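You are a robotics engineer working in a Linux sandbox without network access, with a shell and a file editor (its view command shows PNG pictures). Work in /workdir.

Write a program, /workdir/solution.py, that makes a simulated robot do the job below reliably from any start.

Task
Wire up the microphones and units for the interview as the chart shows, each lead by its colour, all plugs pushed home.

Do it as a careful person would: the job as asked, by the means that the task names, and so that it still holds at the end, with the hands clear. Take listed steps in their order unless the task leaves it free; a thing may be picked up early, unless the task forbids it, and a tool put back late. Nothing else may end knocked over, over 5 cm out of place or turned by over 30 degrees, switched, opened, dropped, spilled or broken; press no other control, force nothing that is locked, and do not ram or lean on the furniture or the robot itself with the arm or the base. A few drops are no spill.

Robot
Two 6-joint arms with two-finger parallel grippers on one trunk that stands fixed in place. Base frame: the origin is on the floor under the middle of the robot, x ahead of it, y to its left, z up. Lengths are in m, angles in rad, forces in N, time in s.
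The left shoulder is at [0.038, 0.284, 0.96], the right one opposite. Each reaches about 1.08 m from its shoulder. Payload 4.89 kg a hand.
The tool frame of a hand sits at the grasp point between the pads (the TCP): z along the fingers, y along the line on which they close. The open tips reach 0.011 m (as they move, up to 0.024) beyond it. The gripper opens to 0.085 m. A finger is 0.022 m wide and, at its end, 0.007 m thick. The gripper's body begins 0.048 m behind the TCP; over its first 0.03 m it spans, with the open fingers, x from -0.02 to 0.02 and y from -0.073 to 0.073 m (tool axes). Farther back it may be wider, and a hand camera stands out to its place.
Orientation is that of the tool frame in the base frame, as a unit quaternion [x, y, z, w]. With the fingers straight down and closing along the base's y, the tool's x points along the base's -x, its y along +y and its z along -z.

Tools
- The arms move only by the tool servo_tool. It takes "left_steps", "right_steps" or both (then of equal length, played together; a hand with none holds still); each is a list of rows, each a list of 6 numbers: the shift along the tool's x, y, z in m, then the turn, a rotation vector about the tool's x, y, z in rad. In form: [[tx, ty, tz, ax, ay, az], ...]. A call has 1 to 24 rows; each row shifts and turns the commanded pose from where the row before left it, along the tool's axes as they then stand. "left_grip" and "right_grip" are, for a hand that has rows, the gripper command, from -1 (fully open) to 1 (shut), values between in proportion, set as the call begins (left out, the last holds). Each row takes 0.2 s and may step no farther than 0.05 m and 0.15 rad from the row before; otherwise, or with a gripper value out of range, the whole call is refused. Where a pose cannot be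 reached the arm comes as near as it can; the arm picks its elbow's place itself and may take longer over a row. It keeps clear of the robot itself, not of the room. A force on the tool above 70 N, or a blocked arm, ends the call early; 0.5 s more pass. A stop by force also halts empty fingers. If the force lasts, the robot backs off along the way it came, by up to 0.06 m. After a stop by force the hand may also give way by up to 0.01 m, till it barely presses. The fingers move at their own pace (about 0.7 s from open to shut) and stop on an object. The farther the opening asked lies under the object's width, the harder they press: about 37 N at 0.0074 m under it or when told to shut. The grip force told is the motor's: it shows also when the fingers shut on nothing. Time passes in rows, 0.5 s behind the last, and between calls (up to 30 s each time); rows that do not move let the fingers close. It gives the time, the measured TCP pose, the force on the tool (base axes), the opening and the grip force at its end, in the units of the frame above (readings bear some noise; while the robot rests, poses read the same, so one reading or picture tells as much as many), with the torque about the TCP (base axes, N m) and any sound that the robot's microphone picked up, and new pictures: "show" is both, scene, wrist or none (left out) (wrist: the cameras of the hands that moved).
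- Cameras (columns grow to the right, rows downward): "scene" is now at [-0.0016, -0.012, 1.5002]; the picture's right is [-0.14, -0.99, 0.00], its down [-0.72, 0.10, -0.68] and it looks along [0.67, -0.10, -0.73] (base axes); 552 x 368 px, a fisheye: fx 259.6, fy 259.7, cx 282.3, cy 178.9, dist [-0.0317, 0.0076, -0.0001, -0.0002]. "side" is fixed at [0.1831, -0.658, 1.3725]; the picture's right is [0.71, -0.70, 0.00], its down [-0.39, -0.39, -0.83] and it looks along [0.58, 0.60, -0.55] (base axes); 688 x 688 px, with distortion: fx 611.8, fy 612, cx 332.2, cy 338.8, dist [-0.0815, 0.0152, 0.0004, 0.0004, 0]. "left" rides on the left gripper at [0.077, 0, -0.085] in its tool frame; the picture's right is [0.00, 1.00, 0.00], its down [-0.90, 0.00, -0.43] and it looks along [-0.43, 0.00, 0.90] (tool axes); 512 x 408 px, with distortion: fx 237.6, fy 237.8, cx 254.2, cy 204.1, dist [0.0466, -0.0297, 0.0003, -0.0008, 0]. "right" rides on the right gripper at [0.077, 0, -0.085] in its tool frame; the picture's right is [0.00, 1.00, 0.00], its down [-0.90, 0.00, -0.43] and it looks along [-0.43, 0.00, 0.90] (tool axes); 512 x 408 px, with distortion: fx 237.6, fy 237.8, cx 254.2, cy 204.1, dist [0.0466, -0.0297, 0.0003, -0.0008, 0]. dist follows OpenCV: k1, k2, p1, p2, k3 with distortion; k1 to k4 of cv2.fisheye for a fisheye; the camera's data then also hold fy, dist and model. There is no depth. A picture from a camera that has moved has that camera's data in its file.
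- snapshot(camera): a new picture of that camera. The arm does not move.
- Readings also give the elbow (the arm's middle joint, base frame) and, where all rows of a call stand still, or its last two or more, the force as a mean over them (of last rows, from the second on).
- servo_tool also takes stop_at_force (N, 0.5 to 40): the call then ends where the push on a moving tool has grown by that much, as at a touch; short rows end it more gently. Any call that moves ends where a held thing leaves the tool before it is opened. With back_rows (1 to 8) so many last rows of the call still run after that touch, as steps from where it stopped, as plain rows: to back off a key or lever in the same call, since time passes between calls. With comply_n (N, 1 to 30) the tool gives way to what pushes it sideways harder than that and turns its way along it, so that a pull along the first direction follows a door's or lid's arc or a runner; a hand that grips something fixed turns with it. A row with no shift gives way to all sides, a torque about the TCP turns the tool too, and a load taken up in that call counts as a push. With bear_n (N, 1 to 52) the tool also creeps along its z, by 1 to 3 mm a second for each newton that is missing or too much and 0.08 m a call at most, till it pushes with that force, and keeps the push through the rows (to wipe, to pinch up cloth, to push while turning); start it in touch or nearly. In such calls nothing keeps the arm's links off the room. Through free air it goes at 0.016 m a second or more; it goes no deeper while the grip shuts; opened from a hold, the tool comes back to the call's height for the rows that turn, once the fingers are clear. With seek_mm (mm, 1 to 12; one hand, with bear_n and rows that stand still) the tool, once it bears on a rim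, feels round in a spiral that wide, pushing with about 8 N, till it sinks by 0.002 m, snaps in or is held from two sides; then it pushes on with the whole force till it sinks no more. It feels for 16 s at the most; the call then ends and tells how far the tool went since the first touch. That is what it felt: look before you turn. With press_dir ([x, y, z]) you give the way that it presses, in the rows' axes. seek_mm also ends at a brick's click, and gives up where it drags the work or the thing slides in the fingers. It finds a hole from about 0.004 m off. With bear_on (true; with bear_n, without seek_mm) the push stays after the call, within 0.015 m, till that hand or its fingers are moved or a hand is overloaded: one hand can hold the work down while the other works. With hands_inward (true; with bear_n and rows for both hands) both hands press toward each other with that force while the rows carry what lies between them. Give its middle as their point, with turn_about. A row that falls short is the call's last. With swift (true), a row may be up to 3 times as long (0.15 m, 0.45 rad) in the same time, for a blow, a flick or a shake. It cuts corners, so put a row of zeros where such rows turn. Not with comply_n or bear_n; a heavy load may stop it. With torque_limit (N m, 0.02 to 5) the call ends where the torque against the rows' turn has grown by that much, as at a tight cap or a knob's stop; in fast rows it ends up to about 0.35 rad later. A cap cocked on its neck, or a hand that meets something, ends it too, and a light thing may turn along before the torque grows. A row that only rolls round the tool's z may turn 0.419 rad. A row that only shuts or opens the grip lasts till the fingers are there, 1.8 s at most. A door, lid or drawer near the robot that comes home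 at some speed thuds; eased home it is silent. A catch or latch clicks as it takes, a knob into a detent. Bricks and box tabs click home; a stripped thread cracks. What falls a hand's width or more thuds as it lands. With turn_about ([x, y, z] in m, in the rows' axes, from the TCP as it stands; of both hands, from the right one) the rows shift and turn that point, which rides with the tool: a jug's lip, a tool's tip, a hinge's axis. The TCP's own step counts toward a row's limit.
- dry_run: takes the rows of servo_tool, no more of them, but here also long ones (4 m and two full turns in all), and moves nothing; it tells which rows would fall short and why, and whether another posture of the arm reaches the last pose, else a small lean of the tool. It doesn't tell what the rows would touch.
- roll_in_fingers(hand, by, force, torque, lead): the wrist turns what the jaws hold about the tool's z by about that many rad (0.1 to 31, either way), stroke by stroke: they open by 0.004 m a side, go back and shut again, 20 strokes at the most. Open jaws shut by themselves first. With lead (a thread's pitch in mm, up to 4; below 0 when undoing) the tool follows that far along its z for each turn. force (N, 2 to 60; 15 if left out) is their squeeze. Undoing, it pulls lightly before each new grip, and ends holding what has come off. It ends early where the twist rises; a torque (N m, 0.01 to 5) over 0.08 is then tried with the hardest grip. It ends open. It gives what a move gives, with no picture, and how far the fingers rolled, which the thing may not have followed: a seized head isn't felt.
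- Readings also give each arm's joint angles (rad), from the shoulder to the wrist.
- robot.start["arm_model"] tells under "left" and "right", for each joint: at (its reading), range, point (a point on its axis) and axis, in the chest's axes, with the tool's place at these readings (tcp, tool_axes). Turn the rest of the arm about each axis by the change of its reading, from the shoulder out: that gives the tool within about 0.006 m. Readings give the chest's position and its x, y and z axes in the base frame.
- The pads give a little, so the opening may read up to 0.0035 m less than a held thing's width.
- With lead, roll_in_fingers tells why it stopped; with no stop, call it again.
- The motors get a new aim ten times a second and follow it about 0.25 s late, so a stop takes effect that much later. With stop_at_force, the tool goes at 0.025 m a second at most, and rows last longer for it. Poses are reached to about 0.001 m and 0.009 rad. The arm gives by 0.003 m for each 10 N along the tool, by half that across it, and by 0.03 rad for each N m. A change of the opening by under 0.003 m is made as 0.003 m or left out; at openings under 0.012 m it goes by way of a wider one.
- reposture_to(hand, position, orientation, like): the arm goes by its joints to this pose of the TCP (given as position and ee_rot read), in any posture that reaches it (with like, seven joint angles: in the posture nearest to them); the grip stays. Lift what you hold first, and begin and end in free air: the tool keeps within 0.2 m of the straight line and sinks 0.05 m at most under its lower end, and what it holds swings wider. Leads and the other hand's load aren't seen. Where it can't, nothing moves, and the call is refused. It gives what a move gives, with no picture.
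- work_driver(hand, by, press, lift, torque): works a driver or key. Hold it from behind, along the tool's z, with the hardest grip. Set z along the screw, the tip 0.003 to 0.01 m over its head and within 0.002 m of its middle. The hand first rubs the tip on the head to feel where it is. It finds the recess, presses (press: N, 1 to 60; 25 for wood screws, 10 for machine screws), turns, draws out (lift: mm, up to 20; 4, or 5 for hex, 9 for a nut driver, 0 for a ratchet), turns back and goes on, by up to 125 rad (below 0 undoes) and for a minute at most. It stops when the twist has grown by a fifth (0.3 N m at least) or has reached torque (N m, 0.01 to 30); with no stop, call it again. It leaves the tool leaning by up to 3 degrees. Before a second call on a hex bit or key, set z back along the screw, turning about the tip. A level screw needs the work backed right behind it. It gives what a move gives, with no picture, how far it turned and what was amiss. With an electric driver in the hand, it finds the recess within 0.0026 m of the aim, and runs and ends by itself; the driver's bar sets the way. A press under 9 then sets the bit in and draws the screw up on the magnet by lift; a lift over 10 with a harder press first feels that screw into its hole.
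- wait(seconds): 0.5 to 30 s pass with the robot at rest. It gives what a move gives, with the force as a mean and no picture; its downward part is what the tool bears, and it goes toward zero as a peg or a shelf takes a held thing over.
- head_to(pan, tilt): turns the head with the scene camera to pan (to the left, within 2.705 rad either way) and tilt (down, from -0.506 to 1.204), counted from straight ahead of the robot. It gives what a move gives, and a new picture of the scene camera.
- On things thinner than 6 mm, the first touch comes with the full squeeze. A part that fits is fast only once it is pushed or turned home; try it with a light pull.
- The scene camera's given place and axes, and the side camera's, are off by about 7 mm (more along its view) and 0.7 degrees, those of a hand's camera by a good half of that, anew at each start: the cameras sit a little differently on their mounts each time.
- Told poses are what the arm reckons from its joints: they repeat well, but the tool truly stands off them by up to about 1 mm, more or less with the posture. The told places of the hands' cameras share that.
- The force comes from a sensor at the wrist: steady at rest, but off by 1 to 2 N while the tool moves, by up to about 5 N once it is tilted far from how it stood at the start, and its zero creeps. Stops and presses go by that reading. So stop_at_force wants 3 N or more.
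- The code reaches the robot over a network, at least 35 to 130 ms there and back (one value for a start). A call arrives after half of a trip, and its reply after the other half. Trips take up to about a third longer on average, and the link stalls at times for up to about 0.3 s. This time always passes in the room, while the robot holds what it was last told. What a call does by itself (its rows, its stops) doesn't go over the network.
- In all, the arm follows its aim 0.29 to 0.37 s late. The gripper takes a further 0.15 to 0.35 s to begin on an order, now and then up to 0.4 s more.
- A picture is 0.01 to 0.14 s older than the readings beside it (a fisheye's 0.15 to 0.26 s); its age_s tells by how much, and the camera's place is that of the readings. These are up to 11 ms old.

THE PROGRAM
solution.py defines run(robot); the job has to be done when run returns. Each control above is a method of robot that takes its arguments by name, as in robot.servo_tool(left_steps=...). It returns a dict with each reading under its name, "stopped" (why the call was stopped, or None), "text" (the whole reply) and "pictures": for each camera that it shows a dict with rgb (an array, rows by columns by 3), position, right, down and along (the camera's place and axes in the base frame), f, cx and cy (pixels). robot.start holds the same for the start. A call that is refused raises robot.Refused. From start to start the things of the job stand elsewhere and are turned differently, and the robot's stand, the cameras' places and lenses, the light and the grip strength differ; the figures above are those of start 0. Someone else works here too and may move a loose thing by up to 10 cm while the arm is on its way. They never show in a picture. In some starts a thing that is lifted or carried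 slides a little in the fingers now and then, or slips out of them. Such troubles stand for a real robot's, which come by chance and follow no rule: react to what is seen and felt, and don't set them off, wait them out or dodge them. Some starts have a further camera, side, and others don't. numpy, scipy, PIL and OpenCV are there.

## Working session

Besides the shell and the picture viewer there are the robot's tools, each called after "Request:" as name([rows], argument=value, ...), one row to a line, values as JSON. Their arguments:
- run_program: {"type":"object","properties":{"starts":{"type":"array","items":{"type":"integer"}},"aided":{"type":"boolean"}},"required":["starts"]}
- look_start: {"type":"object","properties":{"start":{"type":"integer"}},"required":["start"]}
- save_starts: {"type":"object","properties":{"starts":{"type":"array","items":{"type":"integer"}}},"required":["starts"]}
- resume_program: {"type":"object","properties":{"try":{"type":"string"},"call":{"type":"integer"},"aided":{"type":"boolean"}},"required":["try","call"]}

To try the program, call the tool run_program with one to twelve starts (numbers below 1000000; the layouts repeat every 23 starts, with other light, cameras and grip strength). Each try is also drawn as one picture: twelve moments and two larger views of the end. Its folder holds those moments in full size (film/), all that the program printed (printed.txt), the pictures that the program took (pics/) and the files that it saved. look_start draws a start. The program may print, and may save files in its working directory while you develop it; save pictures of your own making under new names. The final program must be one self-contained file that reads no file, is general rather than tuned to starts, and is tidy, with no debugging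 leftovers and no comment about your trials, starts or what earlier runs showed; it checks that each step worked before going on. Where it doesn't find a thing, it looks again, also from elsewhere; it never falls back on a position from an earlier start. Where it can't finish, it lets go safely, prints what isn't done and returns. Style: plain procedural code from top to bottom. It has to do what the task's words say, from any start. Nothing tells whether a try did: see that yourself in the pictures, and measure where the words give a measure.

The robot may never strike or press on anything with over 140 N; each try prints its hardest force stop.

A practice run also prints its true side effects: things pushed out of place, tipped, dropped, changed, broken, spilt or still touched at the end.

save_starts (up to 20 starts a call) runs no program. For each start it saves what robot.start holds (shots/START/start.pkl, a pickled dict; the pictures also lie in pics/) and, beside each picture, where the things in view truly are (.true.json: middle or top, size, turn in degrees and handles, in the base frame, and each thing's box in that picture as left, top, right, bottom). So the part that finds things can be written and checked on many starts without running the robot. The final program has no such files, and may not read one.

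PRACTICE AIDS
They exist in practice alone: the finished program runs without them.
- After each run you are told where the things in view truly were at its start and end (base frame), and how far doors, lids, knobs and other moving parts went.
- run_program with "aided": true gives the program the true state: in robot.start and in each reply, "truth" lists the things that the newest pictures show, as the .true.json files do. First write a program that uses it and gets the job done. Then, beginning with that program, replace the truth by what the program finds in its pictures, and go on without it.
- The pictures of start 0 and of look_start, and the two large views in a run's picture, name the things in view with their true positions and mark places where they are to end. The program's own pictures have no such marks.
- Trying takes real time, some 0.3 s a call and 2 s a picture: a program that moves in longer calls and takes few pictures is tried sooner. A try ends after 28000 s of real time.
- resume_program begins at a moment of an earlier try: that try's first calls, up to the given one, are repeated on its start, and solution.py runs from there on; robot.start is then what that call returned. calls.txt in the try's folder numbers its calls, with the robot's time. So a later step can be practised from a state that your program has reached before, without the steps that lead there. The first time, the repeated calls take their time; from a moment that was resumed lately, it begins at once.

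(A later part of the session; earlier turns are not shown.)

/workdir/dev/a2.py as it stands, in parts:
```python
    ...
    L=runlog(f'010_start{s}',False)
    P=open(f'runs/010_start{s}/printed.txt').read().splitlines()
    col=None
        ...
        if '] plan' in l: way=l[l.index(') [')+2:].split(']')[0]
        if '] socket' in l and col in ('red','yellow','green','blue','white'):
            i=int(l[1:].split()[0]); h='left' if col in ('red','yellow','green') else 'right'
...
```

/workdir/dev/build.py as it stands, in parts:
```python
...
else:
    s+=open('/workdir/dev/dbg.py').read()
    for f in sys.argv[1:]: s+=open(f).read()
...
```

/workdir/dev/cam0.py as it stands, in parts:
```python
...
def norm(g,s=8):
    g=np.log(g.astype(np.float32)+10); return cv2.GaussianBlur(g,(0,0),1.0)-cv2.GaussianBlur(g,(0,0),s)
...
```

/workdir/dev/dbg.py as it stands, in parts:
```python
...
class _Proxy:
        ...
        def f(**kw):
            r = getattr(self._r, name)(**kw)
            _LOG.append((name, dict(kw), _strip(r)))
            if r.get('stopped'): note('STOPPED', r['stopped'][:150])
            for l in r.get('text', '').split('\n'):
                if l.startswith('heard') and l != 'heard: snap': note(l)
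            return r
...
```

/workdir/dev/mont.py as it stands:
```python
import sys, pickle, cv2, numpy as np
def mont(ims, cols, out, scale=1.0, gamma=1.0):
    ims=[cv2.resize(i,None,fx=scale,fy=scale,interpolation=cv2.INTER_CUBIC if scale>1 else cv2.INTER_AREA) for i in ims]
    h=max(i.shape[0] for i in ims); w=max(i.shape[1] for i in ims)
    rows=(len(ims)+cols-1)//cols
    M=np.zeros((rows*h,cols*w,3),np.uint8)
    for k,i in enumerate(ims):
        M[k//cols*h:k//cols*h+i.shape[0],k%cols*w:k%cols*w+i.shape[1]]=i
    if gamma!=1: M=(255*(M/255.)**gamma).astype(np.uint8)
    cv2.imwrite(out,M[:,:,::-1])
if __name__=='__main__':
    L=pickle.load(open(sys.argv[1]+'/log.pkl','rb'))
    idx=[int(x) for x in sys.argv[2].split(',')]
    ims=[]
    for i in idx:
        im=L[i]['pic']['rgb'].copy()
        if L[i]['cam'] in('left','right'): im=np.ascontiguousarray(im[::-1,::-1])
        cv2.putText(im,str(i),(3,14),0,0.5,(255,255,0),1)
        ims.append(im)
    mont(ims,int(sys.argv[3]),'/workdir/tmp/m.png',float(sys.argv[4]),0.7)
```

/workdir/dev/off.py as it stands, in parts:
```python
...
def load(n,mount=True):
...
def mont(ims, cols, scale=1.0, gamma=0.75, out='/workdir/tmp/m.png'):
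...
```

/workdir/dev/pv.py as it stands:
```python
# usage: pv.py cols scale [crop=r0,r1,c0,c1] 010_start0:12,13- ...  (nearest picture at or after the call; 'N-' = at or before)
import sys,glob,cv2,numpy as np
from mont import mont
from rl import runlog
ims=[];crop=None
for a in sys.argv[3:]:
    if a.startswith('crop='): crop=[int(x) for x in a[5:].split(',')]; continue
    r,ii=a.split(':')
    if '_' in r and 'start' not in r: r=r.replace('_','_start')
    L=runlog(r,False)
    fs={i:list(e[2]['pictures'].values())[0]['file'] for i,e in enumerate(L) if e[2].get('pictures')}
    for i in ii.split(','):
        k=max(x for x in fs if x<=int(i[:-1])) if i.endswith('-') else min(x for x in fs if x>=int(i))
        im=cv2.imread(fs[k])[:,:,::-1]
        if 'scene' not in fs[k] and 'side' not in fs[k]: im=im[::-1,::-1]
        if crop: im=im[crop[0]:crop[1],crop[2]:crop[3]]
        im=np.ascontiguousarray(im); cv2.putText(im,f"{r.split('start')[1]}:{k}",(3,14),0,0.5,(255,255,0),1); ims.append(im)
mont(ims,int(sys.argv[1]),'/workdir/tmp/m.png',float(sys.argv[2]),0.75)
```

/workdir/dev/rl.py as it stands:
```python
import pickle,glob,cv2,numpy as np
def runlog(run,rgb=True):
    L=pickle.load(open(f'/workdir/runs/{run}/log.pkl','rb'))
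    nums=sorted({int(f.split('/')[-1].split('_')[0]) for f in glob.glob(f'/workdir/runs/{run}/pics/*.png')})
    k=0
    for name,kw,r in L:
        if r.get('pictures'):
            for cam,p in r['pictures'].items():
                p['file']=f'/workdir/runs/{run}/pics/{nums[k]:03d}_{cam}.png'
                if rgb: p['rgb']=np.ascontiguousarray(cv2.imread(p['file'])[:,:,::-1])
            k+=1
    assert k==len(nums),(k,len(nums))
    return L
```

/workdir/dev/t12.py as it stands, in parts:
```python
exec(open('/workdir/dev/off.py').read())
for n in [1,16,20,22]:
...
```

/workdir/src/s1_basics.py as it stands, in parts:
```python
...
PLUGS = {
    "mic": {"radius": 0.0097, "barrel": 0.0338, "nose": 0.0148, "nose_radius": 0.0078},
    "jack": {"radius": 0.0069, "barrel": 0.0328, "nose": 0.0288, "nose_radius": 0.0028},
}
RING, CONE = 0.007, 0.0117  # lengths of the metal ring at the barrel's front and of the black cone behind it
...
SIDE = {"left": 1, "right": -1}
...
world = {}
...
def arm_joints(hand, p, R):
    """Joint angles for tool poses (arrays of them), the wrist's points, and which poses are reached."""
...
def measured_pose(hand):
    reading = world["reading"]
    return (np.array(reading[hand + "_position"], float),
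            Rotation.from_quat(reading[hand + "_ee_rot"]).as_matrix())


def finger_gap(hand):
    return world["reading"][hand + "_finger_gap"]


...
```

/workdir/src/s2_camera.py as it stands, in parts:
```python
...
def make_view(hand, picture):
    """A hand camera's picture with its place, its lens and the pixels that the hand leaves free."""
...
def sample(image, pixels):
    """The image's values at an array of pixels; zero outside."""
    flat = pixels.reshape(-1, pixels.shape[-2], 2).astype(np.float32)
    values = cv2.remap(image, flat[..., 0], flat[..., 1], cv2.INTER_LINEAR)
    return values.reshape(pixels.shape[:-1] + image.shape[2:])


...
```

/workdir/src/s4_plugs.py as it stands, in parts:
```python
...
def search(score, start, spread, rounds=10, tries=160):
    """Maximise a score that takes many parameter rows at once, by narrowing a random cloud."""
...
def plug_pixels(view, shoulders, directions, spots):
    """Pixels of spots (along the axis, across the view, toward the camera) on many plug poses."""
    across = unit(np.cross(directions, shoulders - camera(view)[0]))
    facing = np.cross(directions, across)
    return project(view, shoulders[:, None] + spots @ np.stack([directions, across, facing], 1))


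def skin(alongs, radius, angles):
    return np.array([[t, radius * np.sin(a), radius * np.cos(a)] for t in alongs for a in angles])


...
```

View /workdir/tmp/m.png

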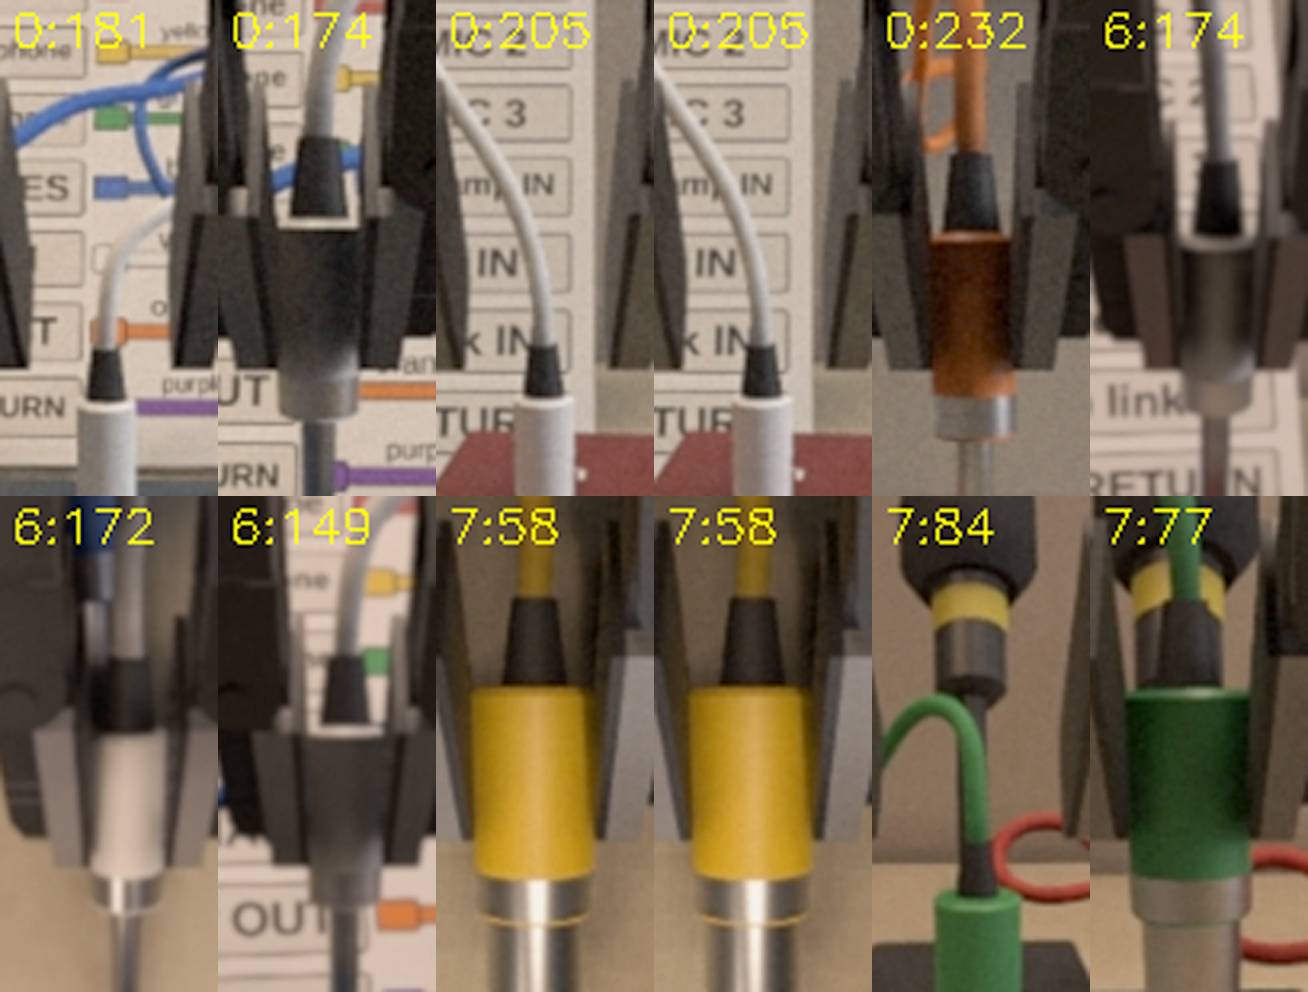

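```bash
cd /workdir && python3 dev/pv.py 10 2.6 crop=85,265,232,282 010_0:172,174,189,191,230,232,153,215 010_6:172,174,147,149,213,253,130 010_7:37,39,155,244,119
```

```text
(no output)
```

View /workdir/tmp/m.png

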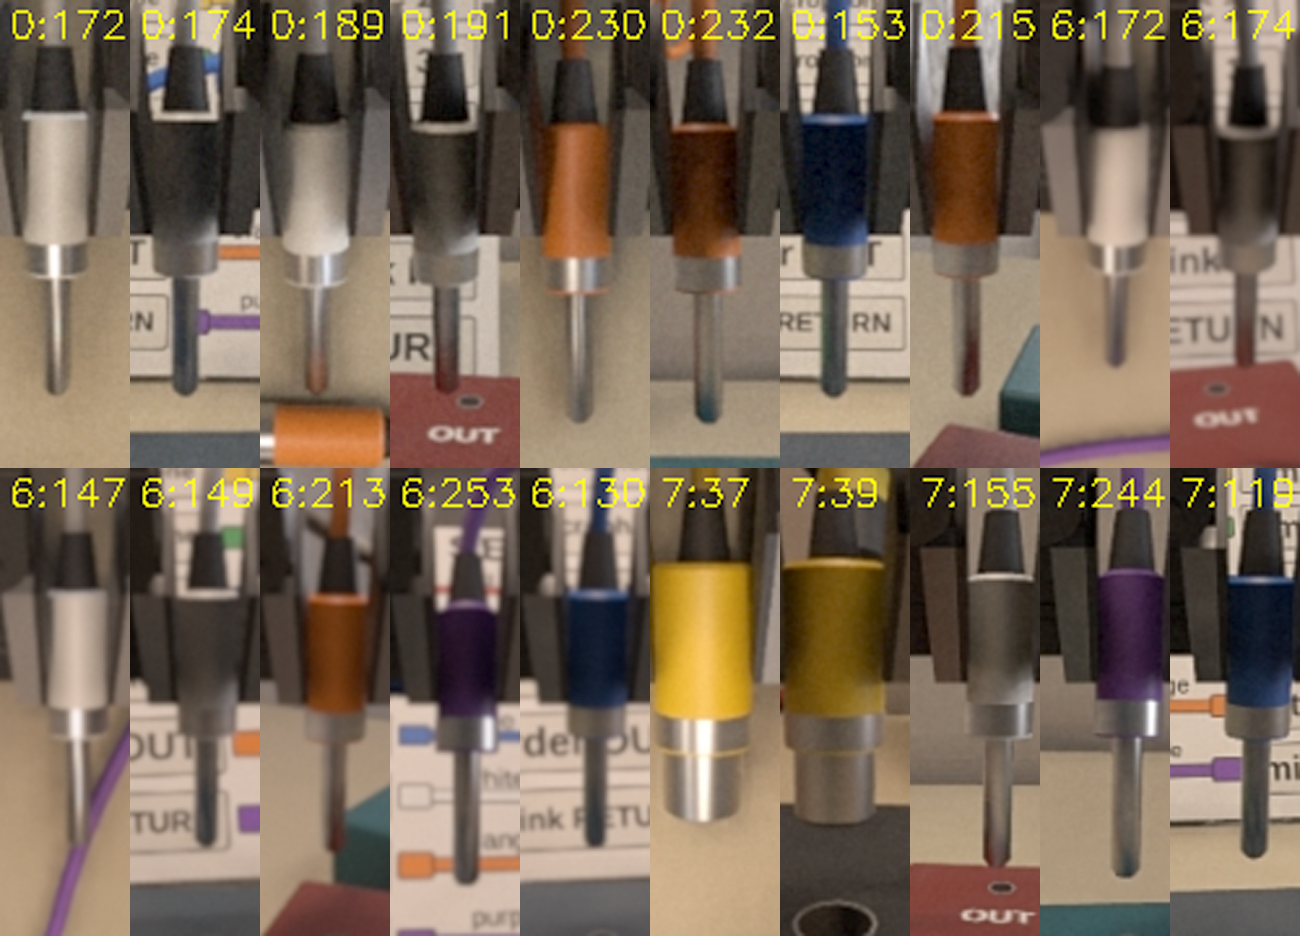

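```bash
cd /workdir && cat > dev/a3.py <<'E'
import sys; sys.path.insert(0,'dev')
from rl import runlog
import numpy as np
from scipy.spatial.transform import Rotation as Ro
np.set_printoptions(precision=1,suppress=True,linewidth=200)
for run in sys.argv[1:]:
    L=runlog(run,False); print('==',run)
    mp=lambda r,h:(np.array(r[h+'_position']),Ro.from_quat(r[h+'_ee_rot']).as_matrix())
    aim={h:mp(L[0][2],h) for h in('left','right')}; last=0
    for i,(n,kw,r) in enumerate(L):
        for h in aim:
            if h+'_steps' in kw:
                p,R=aim[h]
                for row in kw[h+'_steps']: p=p+R@row[:3]; R=R@Ro.from_rotvec(row[3:]).as_matrix()
                m=mp(r,h); e=(m[0]-p)*1000; a=np.degrees(Ro.from_matrix(m[1]@R.T).magnitude())
                extra=[l for l in r['text'].split('\n') if not l.startswith(('time','left_','right_','chest','head','right joints','left joints','heard'))]
                if extra or (np.linalg.norm(e)>6 and abs(r[h+'_force'][2])<8 and np.linalg.norm(e-last)>3): print(i,h,len(kw[h+'_steps']),e,round(a,1),r[h+'_force'],r['stopped'] is not None,' | '.join(extra)[:260])
                last=e
                aim[h]=m if r['stopped'] else (p,R)
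E
python3 dev/a3.py 010_start2 010_start0 010_start7 | cut -c1-330 | head -50
```

```text
== 010_start2
147 right 5 [-3.7  5.3 41. ] 1.7 [2.7, 1.1, -0.4] False right hand out of reach, approached as far as the arm can: row 3 (row 3: joint 3 at its end (1 is at the shoulder); short by 0.007 m and 0.035 rad)
149 right 2 [-6.7  4.7 29.9] 2.1 [1.9, 1.4, -0.8] False right hand out of reach, approached as far as the arm can: row 2 (row 2: joint 3 at its end (1 is at the shoulder); short by 0.011 m and 0.0 rad)
150 right 8 [-10.2   5.   27.3] 2.0 [0.0, 0.7, 0.5] False 
152 right 6 [-6.7  4.9 29.1] 2.0 [2.0, 1.2, -0.7] False 
157 right 8 [-10.    5.2  26.6] 2.2 [-0.5, 0.7, -0.1] False 
159 right 6 [-7.3  5.4 29. ] 1.9 [1.8, 1.3, 0.1] False 
164 right 8 [-10.3   5.8  26.8] 2.0 [-0.2, 0.8, 0.1] False 
171 right 8 [-10.9   5.3  27.6] 2.1 [-0.4, 0.9, -0.1] False 
173 right 6 [-8.1  5.4 29.5] 1.9 [1.8, 0.8, -0.8] False 
178 right 8 [-11.1   6.3  26.3] 1.7 [0.0, 0.7, 0.3] False 
180 right 15 [-7.7  6.  24.8] 1.8 [-0.3, 0.4, -1.6] False 
184 right 15 [-11.5   5.8  23. ] 2.1 [-0.2, 0.8, -0.1] False 
186 right 15 [-7.7  6.2 25. ] 1.8 [-0.1, 1.0, -1.2] False 
190 right 15 [-10.8   6.4  23.7] 2.0 [0.3, 0.5, -0.2] False 
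192 right 15 [-7.9  6.6 25.1] 1.8 [-0.1, 0.3, -1.0] False 
198 right 15 [-7.8  6.  25.4] 2.0 [0.1, 0.7, -1.3] False 
204 right 15 [-7.4  6.3 25.1] 1.9 [-0.6, 0.5, -1.6] False 
210 right 15 [-7.4  5.3 25.2] 1.6 [-0.3, 0.9, -1.3] False 
216 right 14 [-7.1  5.9 27.5] 2.0 [0.0, 0.7, -0.9] False 
222 right 14 [-6.5  5.5 27.9] 2.0 [-0.3, 0.5, -0.9] False 
226 right 15 [-10.    5.5  26.3] 1.9 [0.0, 0.6, -0.3] False 
228 right 14 [-6.6  5.9 27.8] 1.8 [-0.2, 0.6, -0.9] False 
232 right 15 [-10.3   4.9  26.2] 1.8 [0.0, 0.5, 0.4] False 
234 right 14 [-6.9  5.8 27.8] 1.7 [-0.2, 0.7, -1.0] False 
240 right 14 [-6.6  5.6 27.9] 1.8 [-0.2, 1.0, -1.1] False 
246 right 14 [-6.7  5.1 28.2] 1.9 [-0.6, 0.5, -1.4] False 
250 right 12 [-14.3   4.3  23.2] 2.0 [0.1, 1.4, 0.3] False 
== 010_start0
249 right 13 [ 2.7 -2.4  7. ] 1.6 [2.8, -7.2, 4.1] False 
250 right 5 [ 3.7 -2.4 41. ] 1.4 [-1.8, 0.1, -3.9] True stops so far: 1, the hardest at 80 N | stopped in row 5 (right hand): the force on the tool passed its limit at 80 N (the readings are from after the stop); the commanded pose is now the measured one
251 right 1 [-0.6 -0.2  0.2] 0.4 [-1.4, 0.0, 0.9] False stops so far: 1, the hardest at 80 N
252 right 1 [ 0.4 -0.9 -1.7] 0.3 [-0.9, 0.1, 0.7] False stops so far: 1, the hardest at 80 N
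253 right 9 [ 0.2 -0.9 -0.7] 0.5 [-0.1, -0.9, -0.1] False stops so far: 1, the hardest at 80 N
254 right 5 [ 0.7 -0.5 -1.5] 0.4 [-1.1, -0.5, 0.2] False stops so far: 1, the hardest at 80 N
255 right 5 [ 0.3 -1.1 -1.6] 0.3 [-0.3, -0.8, 0.4] False stops so far: 1, the hardest at 80 N
256 right 3 [ 0.7 -0.6 -1.5] 0.2 [-0.5, -0.4, -0.4] False stops so far: 1, the hardest at 80 N
257 right 5 [ 0.6 -0.6 -1.7] 0.4 [-0.4, -0.8, 0.2] False stops so far: 1, the hardest at 80 N
258 right 5 [ 0.9 -0.1 -1.5] 0.4 [-1.4, -0.2, 0.2] False stops so far: 1, the hardest at 80 N
259 right 6 [ 1. -1. -1.] 0.3 [0.0, -1.0, -0.2] False stops so far: 1, the hardest at 80 N
260 right 5 [ 1.1 -1.  -1.3] 0.3 [-1.1, 0.1, 0.2] False stops so far: 1, the hardest at 80 N
261 right 19 [-0.1 -0.6 -1.8] 0.4 [-1.0, 0.8, 1.0] False stops so far: 1, the hardest at 80 N
262 right 3 [ 0.5 -0.8 -1.6] 0.4 [-0.6, 0.3, 1.4] False stops so far: 1, the hardest at 80 N
263 right 18 [-13.6 -40.2  49.6] 95.8 [-1.3, 0.8, 0.7] False right hand out of reach, approached as far as the arm can: row 4 (row 4: joint 3 at its end (1 is at the shoulder); short by 0.002 m and 0.07 rad) | stops so far: 1, the hardest at 80 N
264 right 4 [-14.4 -40.3  49.2] 95.7 [-1.5, 0.8, 1.5] False stops so far: 1, the hardest at 80 N
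265 right 1 [-14.3 -40.3  49.3] 95.7 [-1.7, 0.8, 1.7] False stops so far: 1, the hardest at 80 N
266 right 2 [-14.3 -40.3  49.3] 95.7 [-1.4, 0.6, 1.6] False stops so far: 1, the hardest at 80 N
267 right 1 [-14.3 -40.3  49.3] 95.7 [-1.4, 0.8, 1.5] False stops so far: 1, the hardest at 80 N
268 right 2 [-14.6 -40.1  21. ] 95.8 [-1.4, 1.4, 1.2] False right hand out of reach, approached as far as the arm can: row 2 (row 2: joint 3 at its end (1 is at the shoulder); short by 0.029 m and 0.0 rad) | stops so far: 1, the hardest at 80 N
269 right 17 [ 47.8 -15.2 -13.2] 166.7 [-1.6, 0.1, 1.1] False right hand out of reach, approached as far as the arm can: row 2 (row 2: joint 6 at its end (1 is at the shoulder); short by 0.002 m and 0.07 rad) | stops so far: 1, the hardest at 80 N
```

```bash
cd /workdir && python3 - <<'E'
import sys; sys.path.insert(0,'dev')
exec(open('dev/off.py').read())
from rl import runlog
L=runlog('010_start2',False)
print([(j['range']) for j in L[0][2]['arm_model']['right']['joints']] if isinstance(L[0][2]['arm_model']['right'],dict) and 'joints' in L[0][2]['arm_model']['right'] else L[0][2]['arm_model']['right'])
for s,ii in ((2,(146,147,148,149)),(0,(262,263,267,268))):
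    L=runlog(f'010_start{s}',False)
    for i in ii:
        r=L[i][2]; world['reading']=r; p,R=measured_pose('right')
        print(s,i,r['right_joint angles'],p,R[:,2],R[:,0],arm_joints('right',p[None],R[None])[0][0])
import glob
q=np.array([r[h+'_joint angles'] for f in glob.glob('runs/010*') for _,_,r in runlog(f[5:],False) for h in SIDE]); print(q.min(0),q.max(0))
E
grep -n "^\[14[0-9] " runs/010_start2/printed.txt | cut -c1-250
```

```text
{'at': [0.1035, 0.11851, 0.0, 1.61216, 1.73032, 1.57132, 0.1035], 'range': [[-2.96706, 2.96706], [-1.65806, 1.95477], [0.0, 0.0], [0.03491, 2.86234], [-1.15192, 4.76475], [-2.96706, 2.96706], [-3.05433, 3.05433]], 'point': [[0.06, -0.42, 0.0], [0.0457, -0.2827, 0.0], [0.0457, -0.2827, 0.0], [0.1093, -0.4078, 0.422], [0.4942, -0.3679, 0.3596], [0.4811, -0.2415, 0.3596], [0.5805, -0.2313, 0.2595]], 'axis': [[0.0, 0.0, 1.0], [-0.1033, 0.9946, 0.0], [0.0, 0.0, 0.0], [-0.1033, 0.9946, 0.0], [0.1033, -0.9946, 0.0], [-0.9946, -0.1033, 0.0005], [-0.0004, -0.0006, -1.0]], 'slides': [False, False, False, False, False, False, False], 'tcp': [0.5805, -0.2314, 0.1175], 'tool_axes': [[-1.0, 0.0001, 0.0004], [0.0, 1.0, -0.0006], [-0.0004, -0.0006, -1.0]]}
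2 146 [0.087, 1.154, 0.0, 0.457, 1.098, 1.436, -0.005] [ 0.792 -0.189  0.859] [-0.497  0.092 -0.863] [-0.868 -0.08   0.491] [ 0.086  1.153  0.459  1.098  1.436 -0.005]
2 147 [0.058, 1.393, 0.0, 0.052, 0.813, 1.445, -0.031] [ 0.795 -0.213  0.831] [-0.593  0.09  -0.8  ] [-0.805 -0.078  0.588] [ 0.058  1.401  0.036  0.804  1.446 -0.032]
2 148 [0.058, 1.358, 0.0, 0.187, 0.915, 1.445, -0.031] [ 0.796 -0.214  0.807] [-0.591  0.092 -0.802] [-0.807 -0.078  0.586] [ 0.057  1.354  0.196  0.92   1.445 -0.033]
2 149 [0.056, 1.37, 0.0, 0.026, 0.77, 1.445, -0.031] [ 0.792 -0.214  0.86 ] [-0.587  0.092 -0.804] [-0.809 -0.078  0.582] [ 0.057  1.373  0.018  0.766  1.445 -0.032]
0 262 [-0.237, 0.995, 0.0, 0.737, 1.089, 1.129, -2.618] [ 0.788 -0.352  0.894] [-0.427  0.542 -0.724] [ 0.443 -0.573 -0.69 ] [-0.237  0.995  0.736  1.088  1.13  -2.618]
0 263 [-0.143, 1.346, 0.0, 0.026, 0.634, 1.367, -2.92] [ 0.792 -0.341  0.889] [-0.624  0.296 -0.723] [ 0.652 -0.312 -0.691] [-0.144  1.341  0.037  0.639  1.366 -2.919]
0 267 [-0.143, 1.288, 0.0, 0.201, 0.745, 1.367, -2.92] [ 0.791 -0.341  0.869] [-0.626  0.294 -0.722] [ 0.651 -0.313 -0.692] [-0.144  1.285  0.206  0.749  1.368 -2.919]
0 268 [-0.143, 1.311, 0.0, 0.068, 0.648, 1.367, -2.918] [ 0.791 -0.341  0.901] [-0.619  0.294 -0.728] [ 0.657 -0.313 -0.686] [-0.144  1.326  0.037  0.631  1.367 -2.919]
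[-0.525 -0.169  0.     0.026  0.634  0.768 -3.063] [0.565 1.393 0.    2.335 3.796 2.391 2.475]
89:[140 302s] seated off [ 0.5 -0.7 -2.6] [-2.5, -2.0, 2.6]
90:[142 305s] --- white [('recorder', 'IN')]
91:[144 309s] plugs [(array([ 0.764, -0.217,  0.752]), array([-0.99, -0.01, -0.14]), False, 0.94)]
92:[144 309s] plan [ 0.764 -0.217  0.752] ('recorder', 'IN') [38. -7.] [0, 0.0238] 1.52
93:[146 315s] close look [ 2.1  1.4 -3.9] [-0.011  0.003  0.145] 0.7097299678649148 True
94:[148 319s] touch 37.4 [1.8, 1.0, -0.1]
95:[149 320s] --- white [('recorder', 'IN')]
```

```bash
cd /workdir
cat > dev/h0.py <<'E'
# collect in-hand samples of run 010
exec(open('/workdir/dev/off.py').read())
import sys; sys.path.insert(0,'/workdir/dev')
from rl import runlog
S=[]
for s in (0,2,3,5,6,7):
    L=runlog(f'010_start{s}',False)
    P=open(f'runs/010_start{s}/printed.txt').read().splitlines(); mount={}
    for k,l in enumerate(P):
        if '] calibration' in l: mount[l.split()[3]]=np.array(l[l.index(' [',5)+2:].split(']')[0].split(),float)/1000
        if '] --- ' in l: col=l.split('--- ')[1].split()[0]
        if '] grip' in l: held=eval(l[l.index('(array'):].replace('array','np.array'))
        if '] grip' in l or '] socket' in l:
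            i=int(l[1:].split()[0]); h='left' if col in ('red','yellow','green') else 'right'; r=L[i][2]
            if not r['pictures'] or r[h+'_finger_gap']<0.01 or (s==0 and i>250): continue
            p=np.array(r[h+'_position']); T=[t for t in r['truth'] if col in t['name'] and 'plug' in t['name']]
            t=min(T,key=lambda t:np.linalg.norm(np.array(t['centre'])-p)) if T else None
            S.append(dict(s=s,i=i,hand=h,colour=col,kind='mic' if h=='left' else 'jack',held=held,mount=mount[h],reading={k:v for k,v in r.items() if k not in('truth','text')},truth=t,when='grip' if '] grip' in l else 'hover'))
pickle.dump(S,open('tmp/held.pkl','wb')); print(len(S))
E
python3 dev/h0.py
cat > dev/h1.py <<'E'
exec(open('/workdir/dev/off.py').read())
S=pickle.load(open('tmp/held.pkl','rb'))
def getview(e):
    world.update({'mount':{e['hand']:e['mount']},'reading':e['reading'],'random':np.random.default_rng(0)})
    p=dict(e['reading']['pictures'][e['hand']]); p['rgb']=cv2.imread(p['file'])[:,:,::-1]
    return make_view(e['hand'],p)
if __name__=='__main__':
  ims=[]
  for kind in ('jack','mic'):
    for when in ('grip','hover'):
      acc=[]
      for e in S:
        if e['kind']!=kind or e['when']!=when: continue
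        v=getview(e); p,R=v['tool']; sh,d=p+R@e['held'][0],R@e['held'][1]
        a,b=np.meshgrid(np.arange(-0.054,0.036,0.0002),np.arange(-0.012,0.012,0.0002),indexing='ij')
        px=plug_pixels(v,sh[None],d[None],np.c_[a.ravel(),b.ravel(),0*a.ravel()])[0].reshape(a.shape+(2,))
        acc.append(sample(v['rgb'],px))
      ims+=[acc[k] for k in (1,len(acc)//2,-3,-8)][:3]
  for im in ims:
      im[::50,:8]=(255,255,0)
  mont(ims,12,1.0*0.9)
E
python3 dev/h1.py
```

```text
148
```

View /workdir/tmp/m.png

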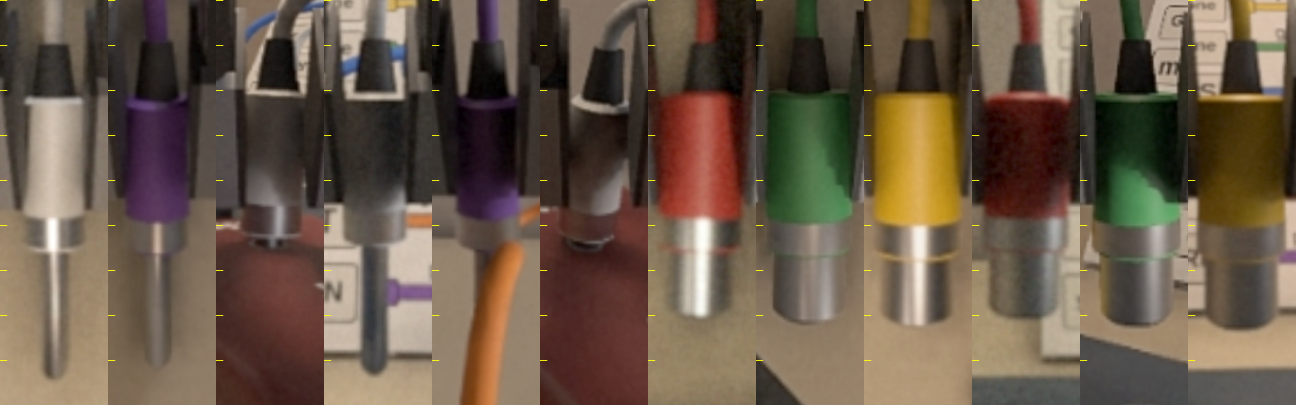

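```bash
cd /workdir && cat > dev/h2.py <<'E'
exec(open('/workdir/dev/h1.py').read().split("if __name__")[0])
def marks(kind):
    r,b,n,nr=PLUGS[kind].values()
    arc=lambda t,rr,w=0.9: skin((t,),rr,np.linspace(-w,w,9))
    tip=arc(n,nr,0.7) if kind=='mic' else np.array([[n-0.0008*(y/0.0018)**2,y,0] for y in np.linspace(-0.0018,0.0018,9)])
    side=np.array([[0,y,np.sqrt(r*r-y*y)] for y in np.r_[np.linspace(-0.9*r,-nr-0.0008,4),np.linspace(nr+0.0008,0.9*r,4),0.9*r]]) if kind=='jack' else arc(0,r)
    return [arc(-b-CONE,0.0022,0.7),arc(-b,r,0.8),arc(-RING,r),side,tip]
out={}
ts=np.arange(-0.005,0.005,0.00005)
for e in S:
    v=getview(e); p,R=v['tool']; sh,d=p+R@e['held'][0],R@e['held'][1]
    sh=sh+ts[:,None]*d; dd=np.tile(d,(len(ts),1))
    img=np.sqrt(cv2.GaussianBlur(v['rgb'].astype(np.float32),(0,0),0.6)+5)
    o=[];st=[]
    for m in marks(e['kind']):
        a=sample(img,plug_pixels(v,sh,dd,m+[0.0005,0,0]))-sample(img,plug_pixels(v,sh,dd,m-[0.0005,0,0]))
        c=np.linalg.norm(a.reshape(len(ts),3,3,3).mean(2),axis=-1).mean(1)
        c0=c*(np.abs(ts-(o[0]/1000 if o else 0))<(0.0035 if len(o) in (0,4) else 0.002))
        o.append(ts[c0.argmax()]*1000); st.append(c0.max())
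    o=np.array(o); t=e['truth']
    tilt=None if t is None else (t['tilt'] if e['when']=='hover' else 90-t['tilt'])
    out.setdefault((e['kind'],e['when']),[]).append(np.r_[o[0],o[1:]-o[0],st,-1 if tilt is None else tilt])
    if e['kind']=='jack' and e['s'] in (0,6): print(e['s'],e['i'],e['colour'],e['when'],tilt,np.round(np.r_[o[0],o[1:]-o[0]],1),np.round(st,1))
for k,a in out.items():
    a=np.array(a); g=a[(a[:,-1]>=0)&(a[:,-1]<=1)]; med=np.median(g,0)
    print(k,len(g),'median',np.round(med,2),'mad',np.round(1.48*np.median(np.abs(g-med),0)[:5],2))
E
python3 dev/h2.py
```

```text
0 151 blue grip 0 [ 0.6  0.1 -0.6 -0.3  1.4] [2.2 4.6 2.4 1.4 3.2]
0 153 blue hover 1 [-0.7  1.5 -0.7 -0.1  0.9] [2.4 7.5 2.5 3.  2.7]
0 172 white grip 0 [ 0.2  0.  -0.2 -1.1  1.3] [6.  8.8 2.8 2.5 2.4]
0 174 white hover 0 [-0.9  1.5 -2.  -0.6  1.3] [ 4.6 11.2  1.2  2.7  3.5]
0 189 white grip 6 [-0.1  0.6  0.4  0.6  1.2] [4.5 5.3 2.3 1.2 1.7]
0 191 white hover 6 [-0.7  0.5  0.1 -0.2 -0.5] [4.6 7.4 1.5 2.1 1.8]
0 213 orange grip None [ 0.3  0.1 -0.3 -0.7  1.6] [3.3 5.7 2.6 1.2 2.2]
0 215 orange hover None [-1.1  1.1 -1.  -0.6  1.2] [3.8 5.9 2.4 2.5 4.2]
0 230 orange grip None [-0.7  1.6  1.6  0.4  0.8] [2.2 3.5 2.4 0.9 2.7]
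0 232 orange hover None [-1.9  1.4  0.9  1.6  0.5] [3.2 4.4 2.4 0.9 4.9]
6 128 blue grip 0 [ 0.4  0.  -0.6 -0.3  1.5] [1.6 3.1 1.9 1.4 1.8]
6 130 blue hover 1 [-1.3  1.6 -0.9 -0.6  1.3] [1.9 5.3 2.7 1.6 3.4]
6 147 white grip 0 [ 0.2 -0.3 -0.1 -1.1  1.2] [3.8 6.1 2.2 1.7 0.6]
6 149 white hover 0 [-1.8  1.6 -2.  -0.7  0.7] [3.9 6.7 0.5 1.8 2.5]
6 172 white grip 10 [-0.2  0.6  0.3 -1.3 -2.3] [4.1 5.2 2.3 1.2 2.1]
6 174 white hover 9 [-1.8  0.1  0.2 -0.5 -2.7] [4.  3.8 0.8 1.7 1.1]
6 193 white grip 76 [-3.2 -0.4  0.3  2.  -0.7] [4.8 5.3 1.3 2.7 0.9]
6 195 white hover 3 [-3.3  2.  -0.4 -0.1  0.9] [4.5 5.2 1.1 2.  0.8]
6 211 orange grip None [-0.  -0.4 -0.4 -1.   1.5] [3.  3.8 2.  1.1 0.6]
6 213 orange hover None [-1.4 -0.4 -0.8 -0.2  1.7] [2.2 4.1 1.9 1.4 1.3]
6 232 purple grip None [ 0.3  0.  -0.4 -0.5  1.2] [2.  3.1 1.5 1.3 1.8]
6 234 purple hover None [-1.5  1.6 -0.7  1.1  1.5] [1.9 4.  1.7 0.9 1.1]
6 251 purple grip None [-1.4  1.   0.1  0.8  1.9] [0.6 2.1 1.9 0.8 1.8]
6 253 purple hover None [-2.2  2.  -0.7  0.1  0.8] [2.1 5.  2.7 2.5 4.2]
('mic', 'grip') 33 median [ 0.25 -0.05  0.25 -0.4  -0.75  1.89  3.32  2.73  1.06  1.93  0.  ] mad [0.37 0.22 0.22 0.52 0.37]
('mic', 'hover') 30 median [ 0.75  1.4   0.22  0.4  -0.32  2.42  6.17  2.46  0.79  3.87  1.  ] mad [0.52 0.07 0.37 0.78 0.63]
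('jack', 'grip') 14 median [ 0.3   0.   -0.37 -0.37  1.42  4.34  6.25  2.4   1.55  1.35  0.  ] mad [0.26 0.22 0.33 1.04 0.37]
('jack', 'hover') 11 median [-0.6   1.5  -0.9  -0.7   0.95  3.62  6.68  2.28  2.66  3.8   1.  ] mad [0.96 0.3  0.59 0.52 0.59]
```

```bash
cd /workdir && cat > dev/a4.py <<'E'
# plugs that moved (truth) while their lead was not being handled
import sys; sys.path.insert(0,'dev')
from rl import runlog
import numpy as np
for run in sys.argv[1:]:
    L=runlog(run,False); last={}
    P=open(f'runs/{run}/printed.txt').read().splitlines()
    marks=[(int(l[1:].split()[0]),l.split('--- ')[1].split()[0]) for l in P if '] --- ' in l]
    for i,(n,kw,r) in enumerate(L):
        if not r['pictures']: continue
        cur=[c for k,c in marks if k<i][-1:] 
        for t in r.get('truth',[]):
            if 'lead' in t['name']:
                c=np.array(t['centre']); col=t['name'].split()[0]
                if col in last and np.linalg.norm(c-last[col][1])>0.012 and not any(cc==col and k<=i for k,cc in marks):
                    print(run,col,last[col][0],i,cur,np.round(c-last[col][1],3))
                last[col]=(i,c)
            elif 'plug' not in t['name']: print('other',t['name'])
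E
python3 dev/a4.py 010_start{0,2,3,5,6,7} | head -20; cat runs/010_start0/calls.txt | head -5; ls shots/0 shots/0/pics; python3 -c "
import json;d=json.load(open('/workdir/shots/0/pics/000_scene.true.json'));print([t['name'] for t in (d if isinstance(d,list) else d['things'])])"
```

```text
010_start7 orange 136 138 ['white'] [0.11  0.152 0.057]
010_start7 orange 148 153 ['white'] [ 0.004  0.007 -0.03 ]
010_start7 orange 153 155 ['white'] [ 0.067 -0.011  0.045]
010_start7 orange 155 170 ['white'] [-0.039  0.043 -0.032]
010_start7 orange 177 179 ['white'] [ 0.056 -0.051  0.011]
010_start7 orange 179 184 ['white'] [-0.019  0.017  0.018]
010_start7 orange 191 193 ['white'] [ 0.017  0.001 -0.004]
010_start7 orange 193 198 ['white'] [-0.018  0.006  0.005]
010_start7 orange 205 207 ['white'] [ 0.019 -0.006 -0.005]
010_start7 orange 207 212 ['white'] [-0.017  0.007  0.005]
010_start7 orange 221 223 ['white'] [ 0.076 -0.092 -0.007]
1 2.4 s servo_tool
2 4.5 s servo_tool
3 7.5 s servo_tool
4 10.0 s servo_tool
5 13.8 s servo_tool
shots/0:
pics
start.pkl

shots/0/pics:
000_left.json
000_left.png
000_left.true.json
000_right.json
000_right.png
000_right.true.json
000_scene.json
000_scene.png
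000_scene.true.json
000_side.json
000_side.png
000_side.true.json
['red patch lead', 'red microphone plug', 'red microphone plug', 'yellow patch lead', 'yellow microphone plug', 'yellow microphone plug', 'green patch lead', 'green microphone plug', 'green microphone plug', 'blue patch lead', 'blue jack plug', 'blue jack plug', 'white patch lead', 'white jack plug', 'white jack plug', 'orange patch lead']
```

```bash
cd /workdir && python3 dev/pv.py 3 0.85 010_7:130,132,136,138,148,150
```

```text
(no output)
```

View /workdir/tmp/m.png

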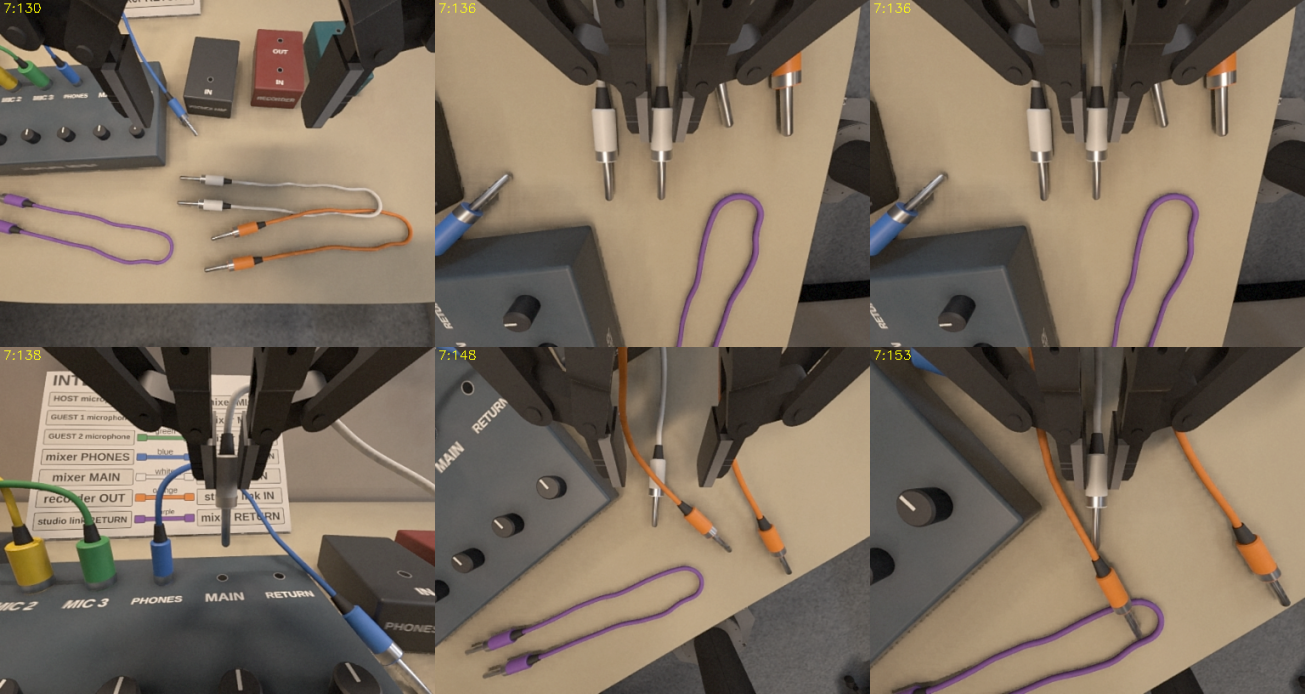

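```bash
cd /workdir && cat > dev/h3.py <<'E'
exec(open('/workdir/dev/h1.py').read().split("if __name__")[0])
GRIP=0.022
def shifted(held, rows):
    shoulder,direction=held
    above=np.array([direction[2],0,-direction[0]])
    d=np.cos(rows[:,2:3])*direction+np.sin(rows[:,2:3])*above
    return shoulder-GRIP*direction+rows[:,:1]*direction+rows[:,1:2]*above+rows[:,3:4]*[0,1,0]+GRIP*d, d
MARKS={'jack':dict(cone=-0.0445,rear=-0.0328,ring=-0.0075,tip=0.0300),'mic':dict(cone=-0.0455,rear=-0.0338,ring=-0.0068,tip=0.0142)}
def mark_parts(view,kind,sh,d):
    r,b,n,nr=PLUGS[kind].values(); M=MARKS[kind]
    if 'roots' not in view: view['roots']=np.sqrt(cv2.GaussianBlur(view['rgb'].astype(np.float32),(0,0),0.6)+5)
    def step(spots,way=(0.0005,0,0)):
        a,b=(sample(view['roots'],plug_pixels(view,sh,d,spots+s*np.array(way))) for s in (1,-1))
        return (a-b).mean(1)
    arc=lambda t,rr,w=0.8: skin((t,),rr,np.linspace(-w,w,7))
    tip=arc(M['tip'],nr,0.6) if kind=='mic' else np.array([[M['tip']-0.0008*(y/0.0018)**2,y,0] for y in np.linspace(-0.0016,0.0016,7)])
    N=lambda v:np.linalg.norm(v,axis=-1)
    t=step(tip)
    beside=[step(tip*[1,0.4,1]+[0,s*(nr*(1.25 if kind=='mic' else 1.3)+0.0015),0]) for s in (-1,1)]
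    parts=[(1.0,np.maximum(-step(arc(M['cone'],0.0022,0.7)).sum(-1)/1.5,0)),
           (0.5,np.maximum(step(arc(M['rear'],r)).sum(-1)/1.5,0)),
           (0.3,np.maximum(-step(arc(M['rear']+0.0015,r)).sum(-1)/1.5,0)),
           (1.0,N(step(arc(M['ring'],r)))),
           (1.2,np.minimum(N(t),(N(t-beside[0])+N(t-beside[1]))/2))]
    for s in (-1,1):
        parts.append((0.25,N(step(np.linspace([0.003,s*nr,0],[n-0.003,s*nr,0],7),(0,0.0005,0)))))
        parts.append((0.25,N(step(np.linspace([-0.008,s*r,0],[-0.001,s*r,0],7),(0,0.0005,0)))))
    return parts
K=float(os.environ.get('K',0.02))
def measure(views,kind,held):
    def score(rows):
        sh,d=shifted(held,rows); tot=0
        for v in views:
            p,R=v['tool']; parts=mark_parts(v,kind,p+sh@R.T,d@R.T)
            tot=tot+sum(w*c/(c+3) for w,c in parts)/2.5
        z=rows/[0.003,0.0012,0.09,0.001]
        return tot/len(views)-K*np.log1p(z**2).sum(1)
    return max((search(score,np.zeros(4),s,rounds=8,tries=300) for s in ([0.001,0.0005,0.03,0.0003],[0.003,0.001,0.1,0.0005])),key=lambda x:x[1])
if __name__=='__main__':
  out={}
  for e in S:
    v=getview(e); row,val=measure([v],e['kind'],e['held']); t=e['truth']
    tilt=None if t is None else (t['tilt'] if e['when']=='hover' else 90-t['tilt'])
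    o=np.r_[row[:2]*1000,np.degrees(row[2]),row[3]*1000,val]
    sh,d=shifted(e['held'],row[None]); tipx=(sh[0]+d[0]*PLUGS[e['kind']]['nose']-e['held'][0]-e['held'][1]*PLUGS[e['kind']]['nose'])@np.array([e['held'][1][2],0,-e['held'][1][0]])*1000
    if tilt is not None and tilt<=1: out.setdefault((e['kind'],e['when']),[]).append(np.r_[o,tipx])
    if (tilt is not None and tilt>2) or abs(o[2])>2.5: print(e['s'],e['i'],e['colour'],e['when'],'truth',tilt,np.round(o,1),round(val,2),'tip',round(tipx,1))
  for k,a in out.items(): print(k,len(a),'median',np.round(np.median(a,0),2),'std',np.round(np.std(a,0),2))
E
time python3 dev/h3.py
```

```text
0 43 red hover truth 1 [ 0.9 -2.2  2.6  0.5  0.9] 0.9 tip -0.5
0 189 white grip truth 6 [ 0.2  0.9 -2.6  0.5  0.8] 0.77 tip -1.4
0 191 white hover truth 6 [-0.5  0.5 -4.   0.4  0.9] 0.93 tip -3.0
0 230 orange grip truth None [ 0.4  1.1 -6.1 -0.4  0.7] 0.68 tip -4.3
0 232 orange hover truth None [-0.9  0.8 -6.2 -0.   1. ] 0.95 tip -4.7
2 135 white hover truth 3 [-1.7  0.   1.6  1.1  1. ] 0.98 tip 1.4
3 35 red grip truth 0 [ 0.5  0.  -3.1  0.   0.9] 0.87 tip -2.0
3 37 red hover truth 1 [ 0.4 -0.  -2.8 -0.4  0.9] 0.87 tip -1.8
3 71 yellow hover truth 2 [-0.3  0.7  3.5  0.1  1. ] 1.04 tip 2.9
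3 105 green hover truth 0 [ 0.4 -0.1  2.5 -0.2  0.9] 0.9 tip 1.5
5 56 yellow hover truth 1 [ 1.   0.5  2.8 -0.5  1. ] 0.98 tip 2.3
5 71 green grip truth 0 [ 0.6  0.8  2.7 -0.4  0.6] 0.63 tip 2.5
5 90 green hover truth 1 [ 0.4  1.   3.9 -0.2  0.8] 0.84 tip 3.5
5 151 white hover truth 2 [0.2 0.7 8.2 0.6 1. ] 0.96 tip 7.9
5 195 orange grip truth None [-0.   3.1 -5.4  0.7  0.7] 0.66 tip -1.7
5 197 orange hover truth None [ 0.1  0.2 -4.1  0.5  1. ] 0.96 tip -3.4
5 233 purple grip truth None [ 0.   1.4 -4.3  0.8  0.5] 0.5 tip -2.4
5 277 purple grip truth None [ 0.9  0.2  2.5 -0.3  0.6] 0.59 tip 2.5
5 279 purple hover truth None [ 0.3 -1.   6.3  1.5  0.7] 0.69 tip 4.6
6 172 white grip truth 10 [-0.1  0.6 -7.8  0.6  0.8] 0.76 tip -6.4
6 174 white hover truth 9 [-1.9 -0.1 -6.1  1.2  0.7] 0.72 tip -5.5
6 193 white grip truth 76 [-3.8 -0.3 -4.9  1.2  0.7] 0.68 tip -4.6
6 195 white hover truth 3 [-3.2 -0.1 -0.5  1.3  0.8] 0.83 tip -0.5
7 39 yellow hover truth 5 [ 0.9  1.5  5.  -0.3  1. ] 0.97 tip 4.7
7 177 white grip truth 85 [ 0.4  0.3  0.3 -1.3  0.7] 0.73 tip 0.6
7 179 white hover truth 4 [ 0.6  0.7  1.1 -0.3  0.7] 0.73 tip 1.6
7 191 white grip truth 89 [-0.3  0.  -3.  -1.   0.7] 0.73 tip -2.7
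7 193 white hover truth 4 [ 0.5  0.4 -0.3 -0.3  0.7] 0.75 tip 0.1
7 205 white grip truth 89 [-0.2  0.2 -3.4 -1.1  0.7] 0.73 tip -2.8
7 207 white hover truth 5 [ 0.3  1.1 -1.7 -0.6  0.7] 0.71 tip -0.4
7 221 white grip truth 84 [-1.2 -4.   2.2 -0.3  0.8] 0.77 tip -2.1
7 223 white hover truth 16 [ -0.2  -1.6 -15.3   0.1   0.6] 0.57 tip -15.0
7 244 purple hover truth None [ 0.7 -1.1 13.  -0.1  1. ] 0.97 tip 10.3
('mic', 'grip') 33 median [0.24 0.04 0.04 0.08 0.69 0.1 ] std [0.41 0.73 1.1  0.46 0.07 1.15]
('mic', 'hover') 30 median [ 0.69  0.2   1.5  -0.15  0.98  1.14] std [0.47 0.72 1.1  0.53 0.08 1.02]
('jack', 'grip') 14 median [ 0.37  0.16  0.26 -0.06  0.8   0.32] std [0.28 0.43 0.83 0.56 0.1  1.03]
('jack', 'hover') 11 median [-0.64 -0.47  0.07  0.24  1.01 -0.38] std [0.72 0.62 0.61 0.83 0.08 0.83]
real	0m17.993s
user	0m17.912s
sys	0m0.208s
```

```bash
cd /workdir && python3 dev/pv.py 8 2.8 crop=85,265,227,287 010_5:149,151,197,279,90 010_3:37,71 010_7:244; grep -A4 -E "^\[(151|197|279) " runs/010_start5/printed.txt | cut -c1-120
```

```text
[151 318s] socket ('recorder', 'IN') yaw 0 [-1.1  0.3  0. ] 0.94
[153 321s] try 0 0 depth 7.6 [-0.8, 2.4, -1.8]
[154 324s] push 4 off [1.1 0.3 8.8] [ 0.1 -1.4 -0.2] [-2.8, 1.8, 17.9] [-0.09, -0.45, -0.2] False
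[155 325s] push 11 off [ 0.8  0.4 -0.7] [ 0.1 -1.2 -0.1] [-3.0, 4.2, 15.2] [-0.17, -0.45, -0.27] False
[156 326s] push 18 off [ 1.   0.2 -3. ] [ 0.1 -1.8 -0.1] [-3.8, 3.9, 23.2] [-0.12, -0.58, -0.22] True
--
[197 413s] socket ('link', 'IN') yaw 0 [-1.   0.2  0. ] 0.92
[199 416s] try 0 0 depth 0.6 [-2.7, 3.4, 10.6]
[202 420s] try 2.2 0 depth 0.0 [-2.0, 3.3, 10.7]
[205 424s] try -2.2 0 depth 8.0 [0.2, 2.7, -2.2]
[206 426s] push 4 off [ 0.4  0.2 14.4] [-0.  -2.4  0.3] [4.5, 4.9, 26.8] [0.04, -0.89, -0.31] False
--
[279 600s] socket ('link', 'RETURN') yaw 0 [-0.8  2.2  0. ] 0.29
[283 609s] --- purple [('link', 'RETURN'), ('mixer', 'RETURN')]
[285 614s] plugs [(array([ 0.773, -0.233,  0.75 ]), array([-0.69,  0.73,  0.  ]), True, 1.03), (array([ 0.841, -0.322,  
[285 614s] plan [ 0.773 -0.233  0.75 ] ('link', 'RETURN') [45. -7.] [0, 0.0238] 1.18
[286 620s] close look [ 0.7 -0.8  0. ] [0.006 0.006 0.   ] 1.10260869491668 True
```

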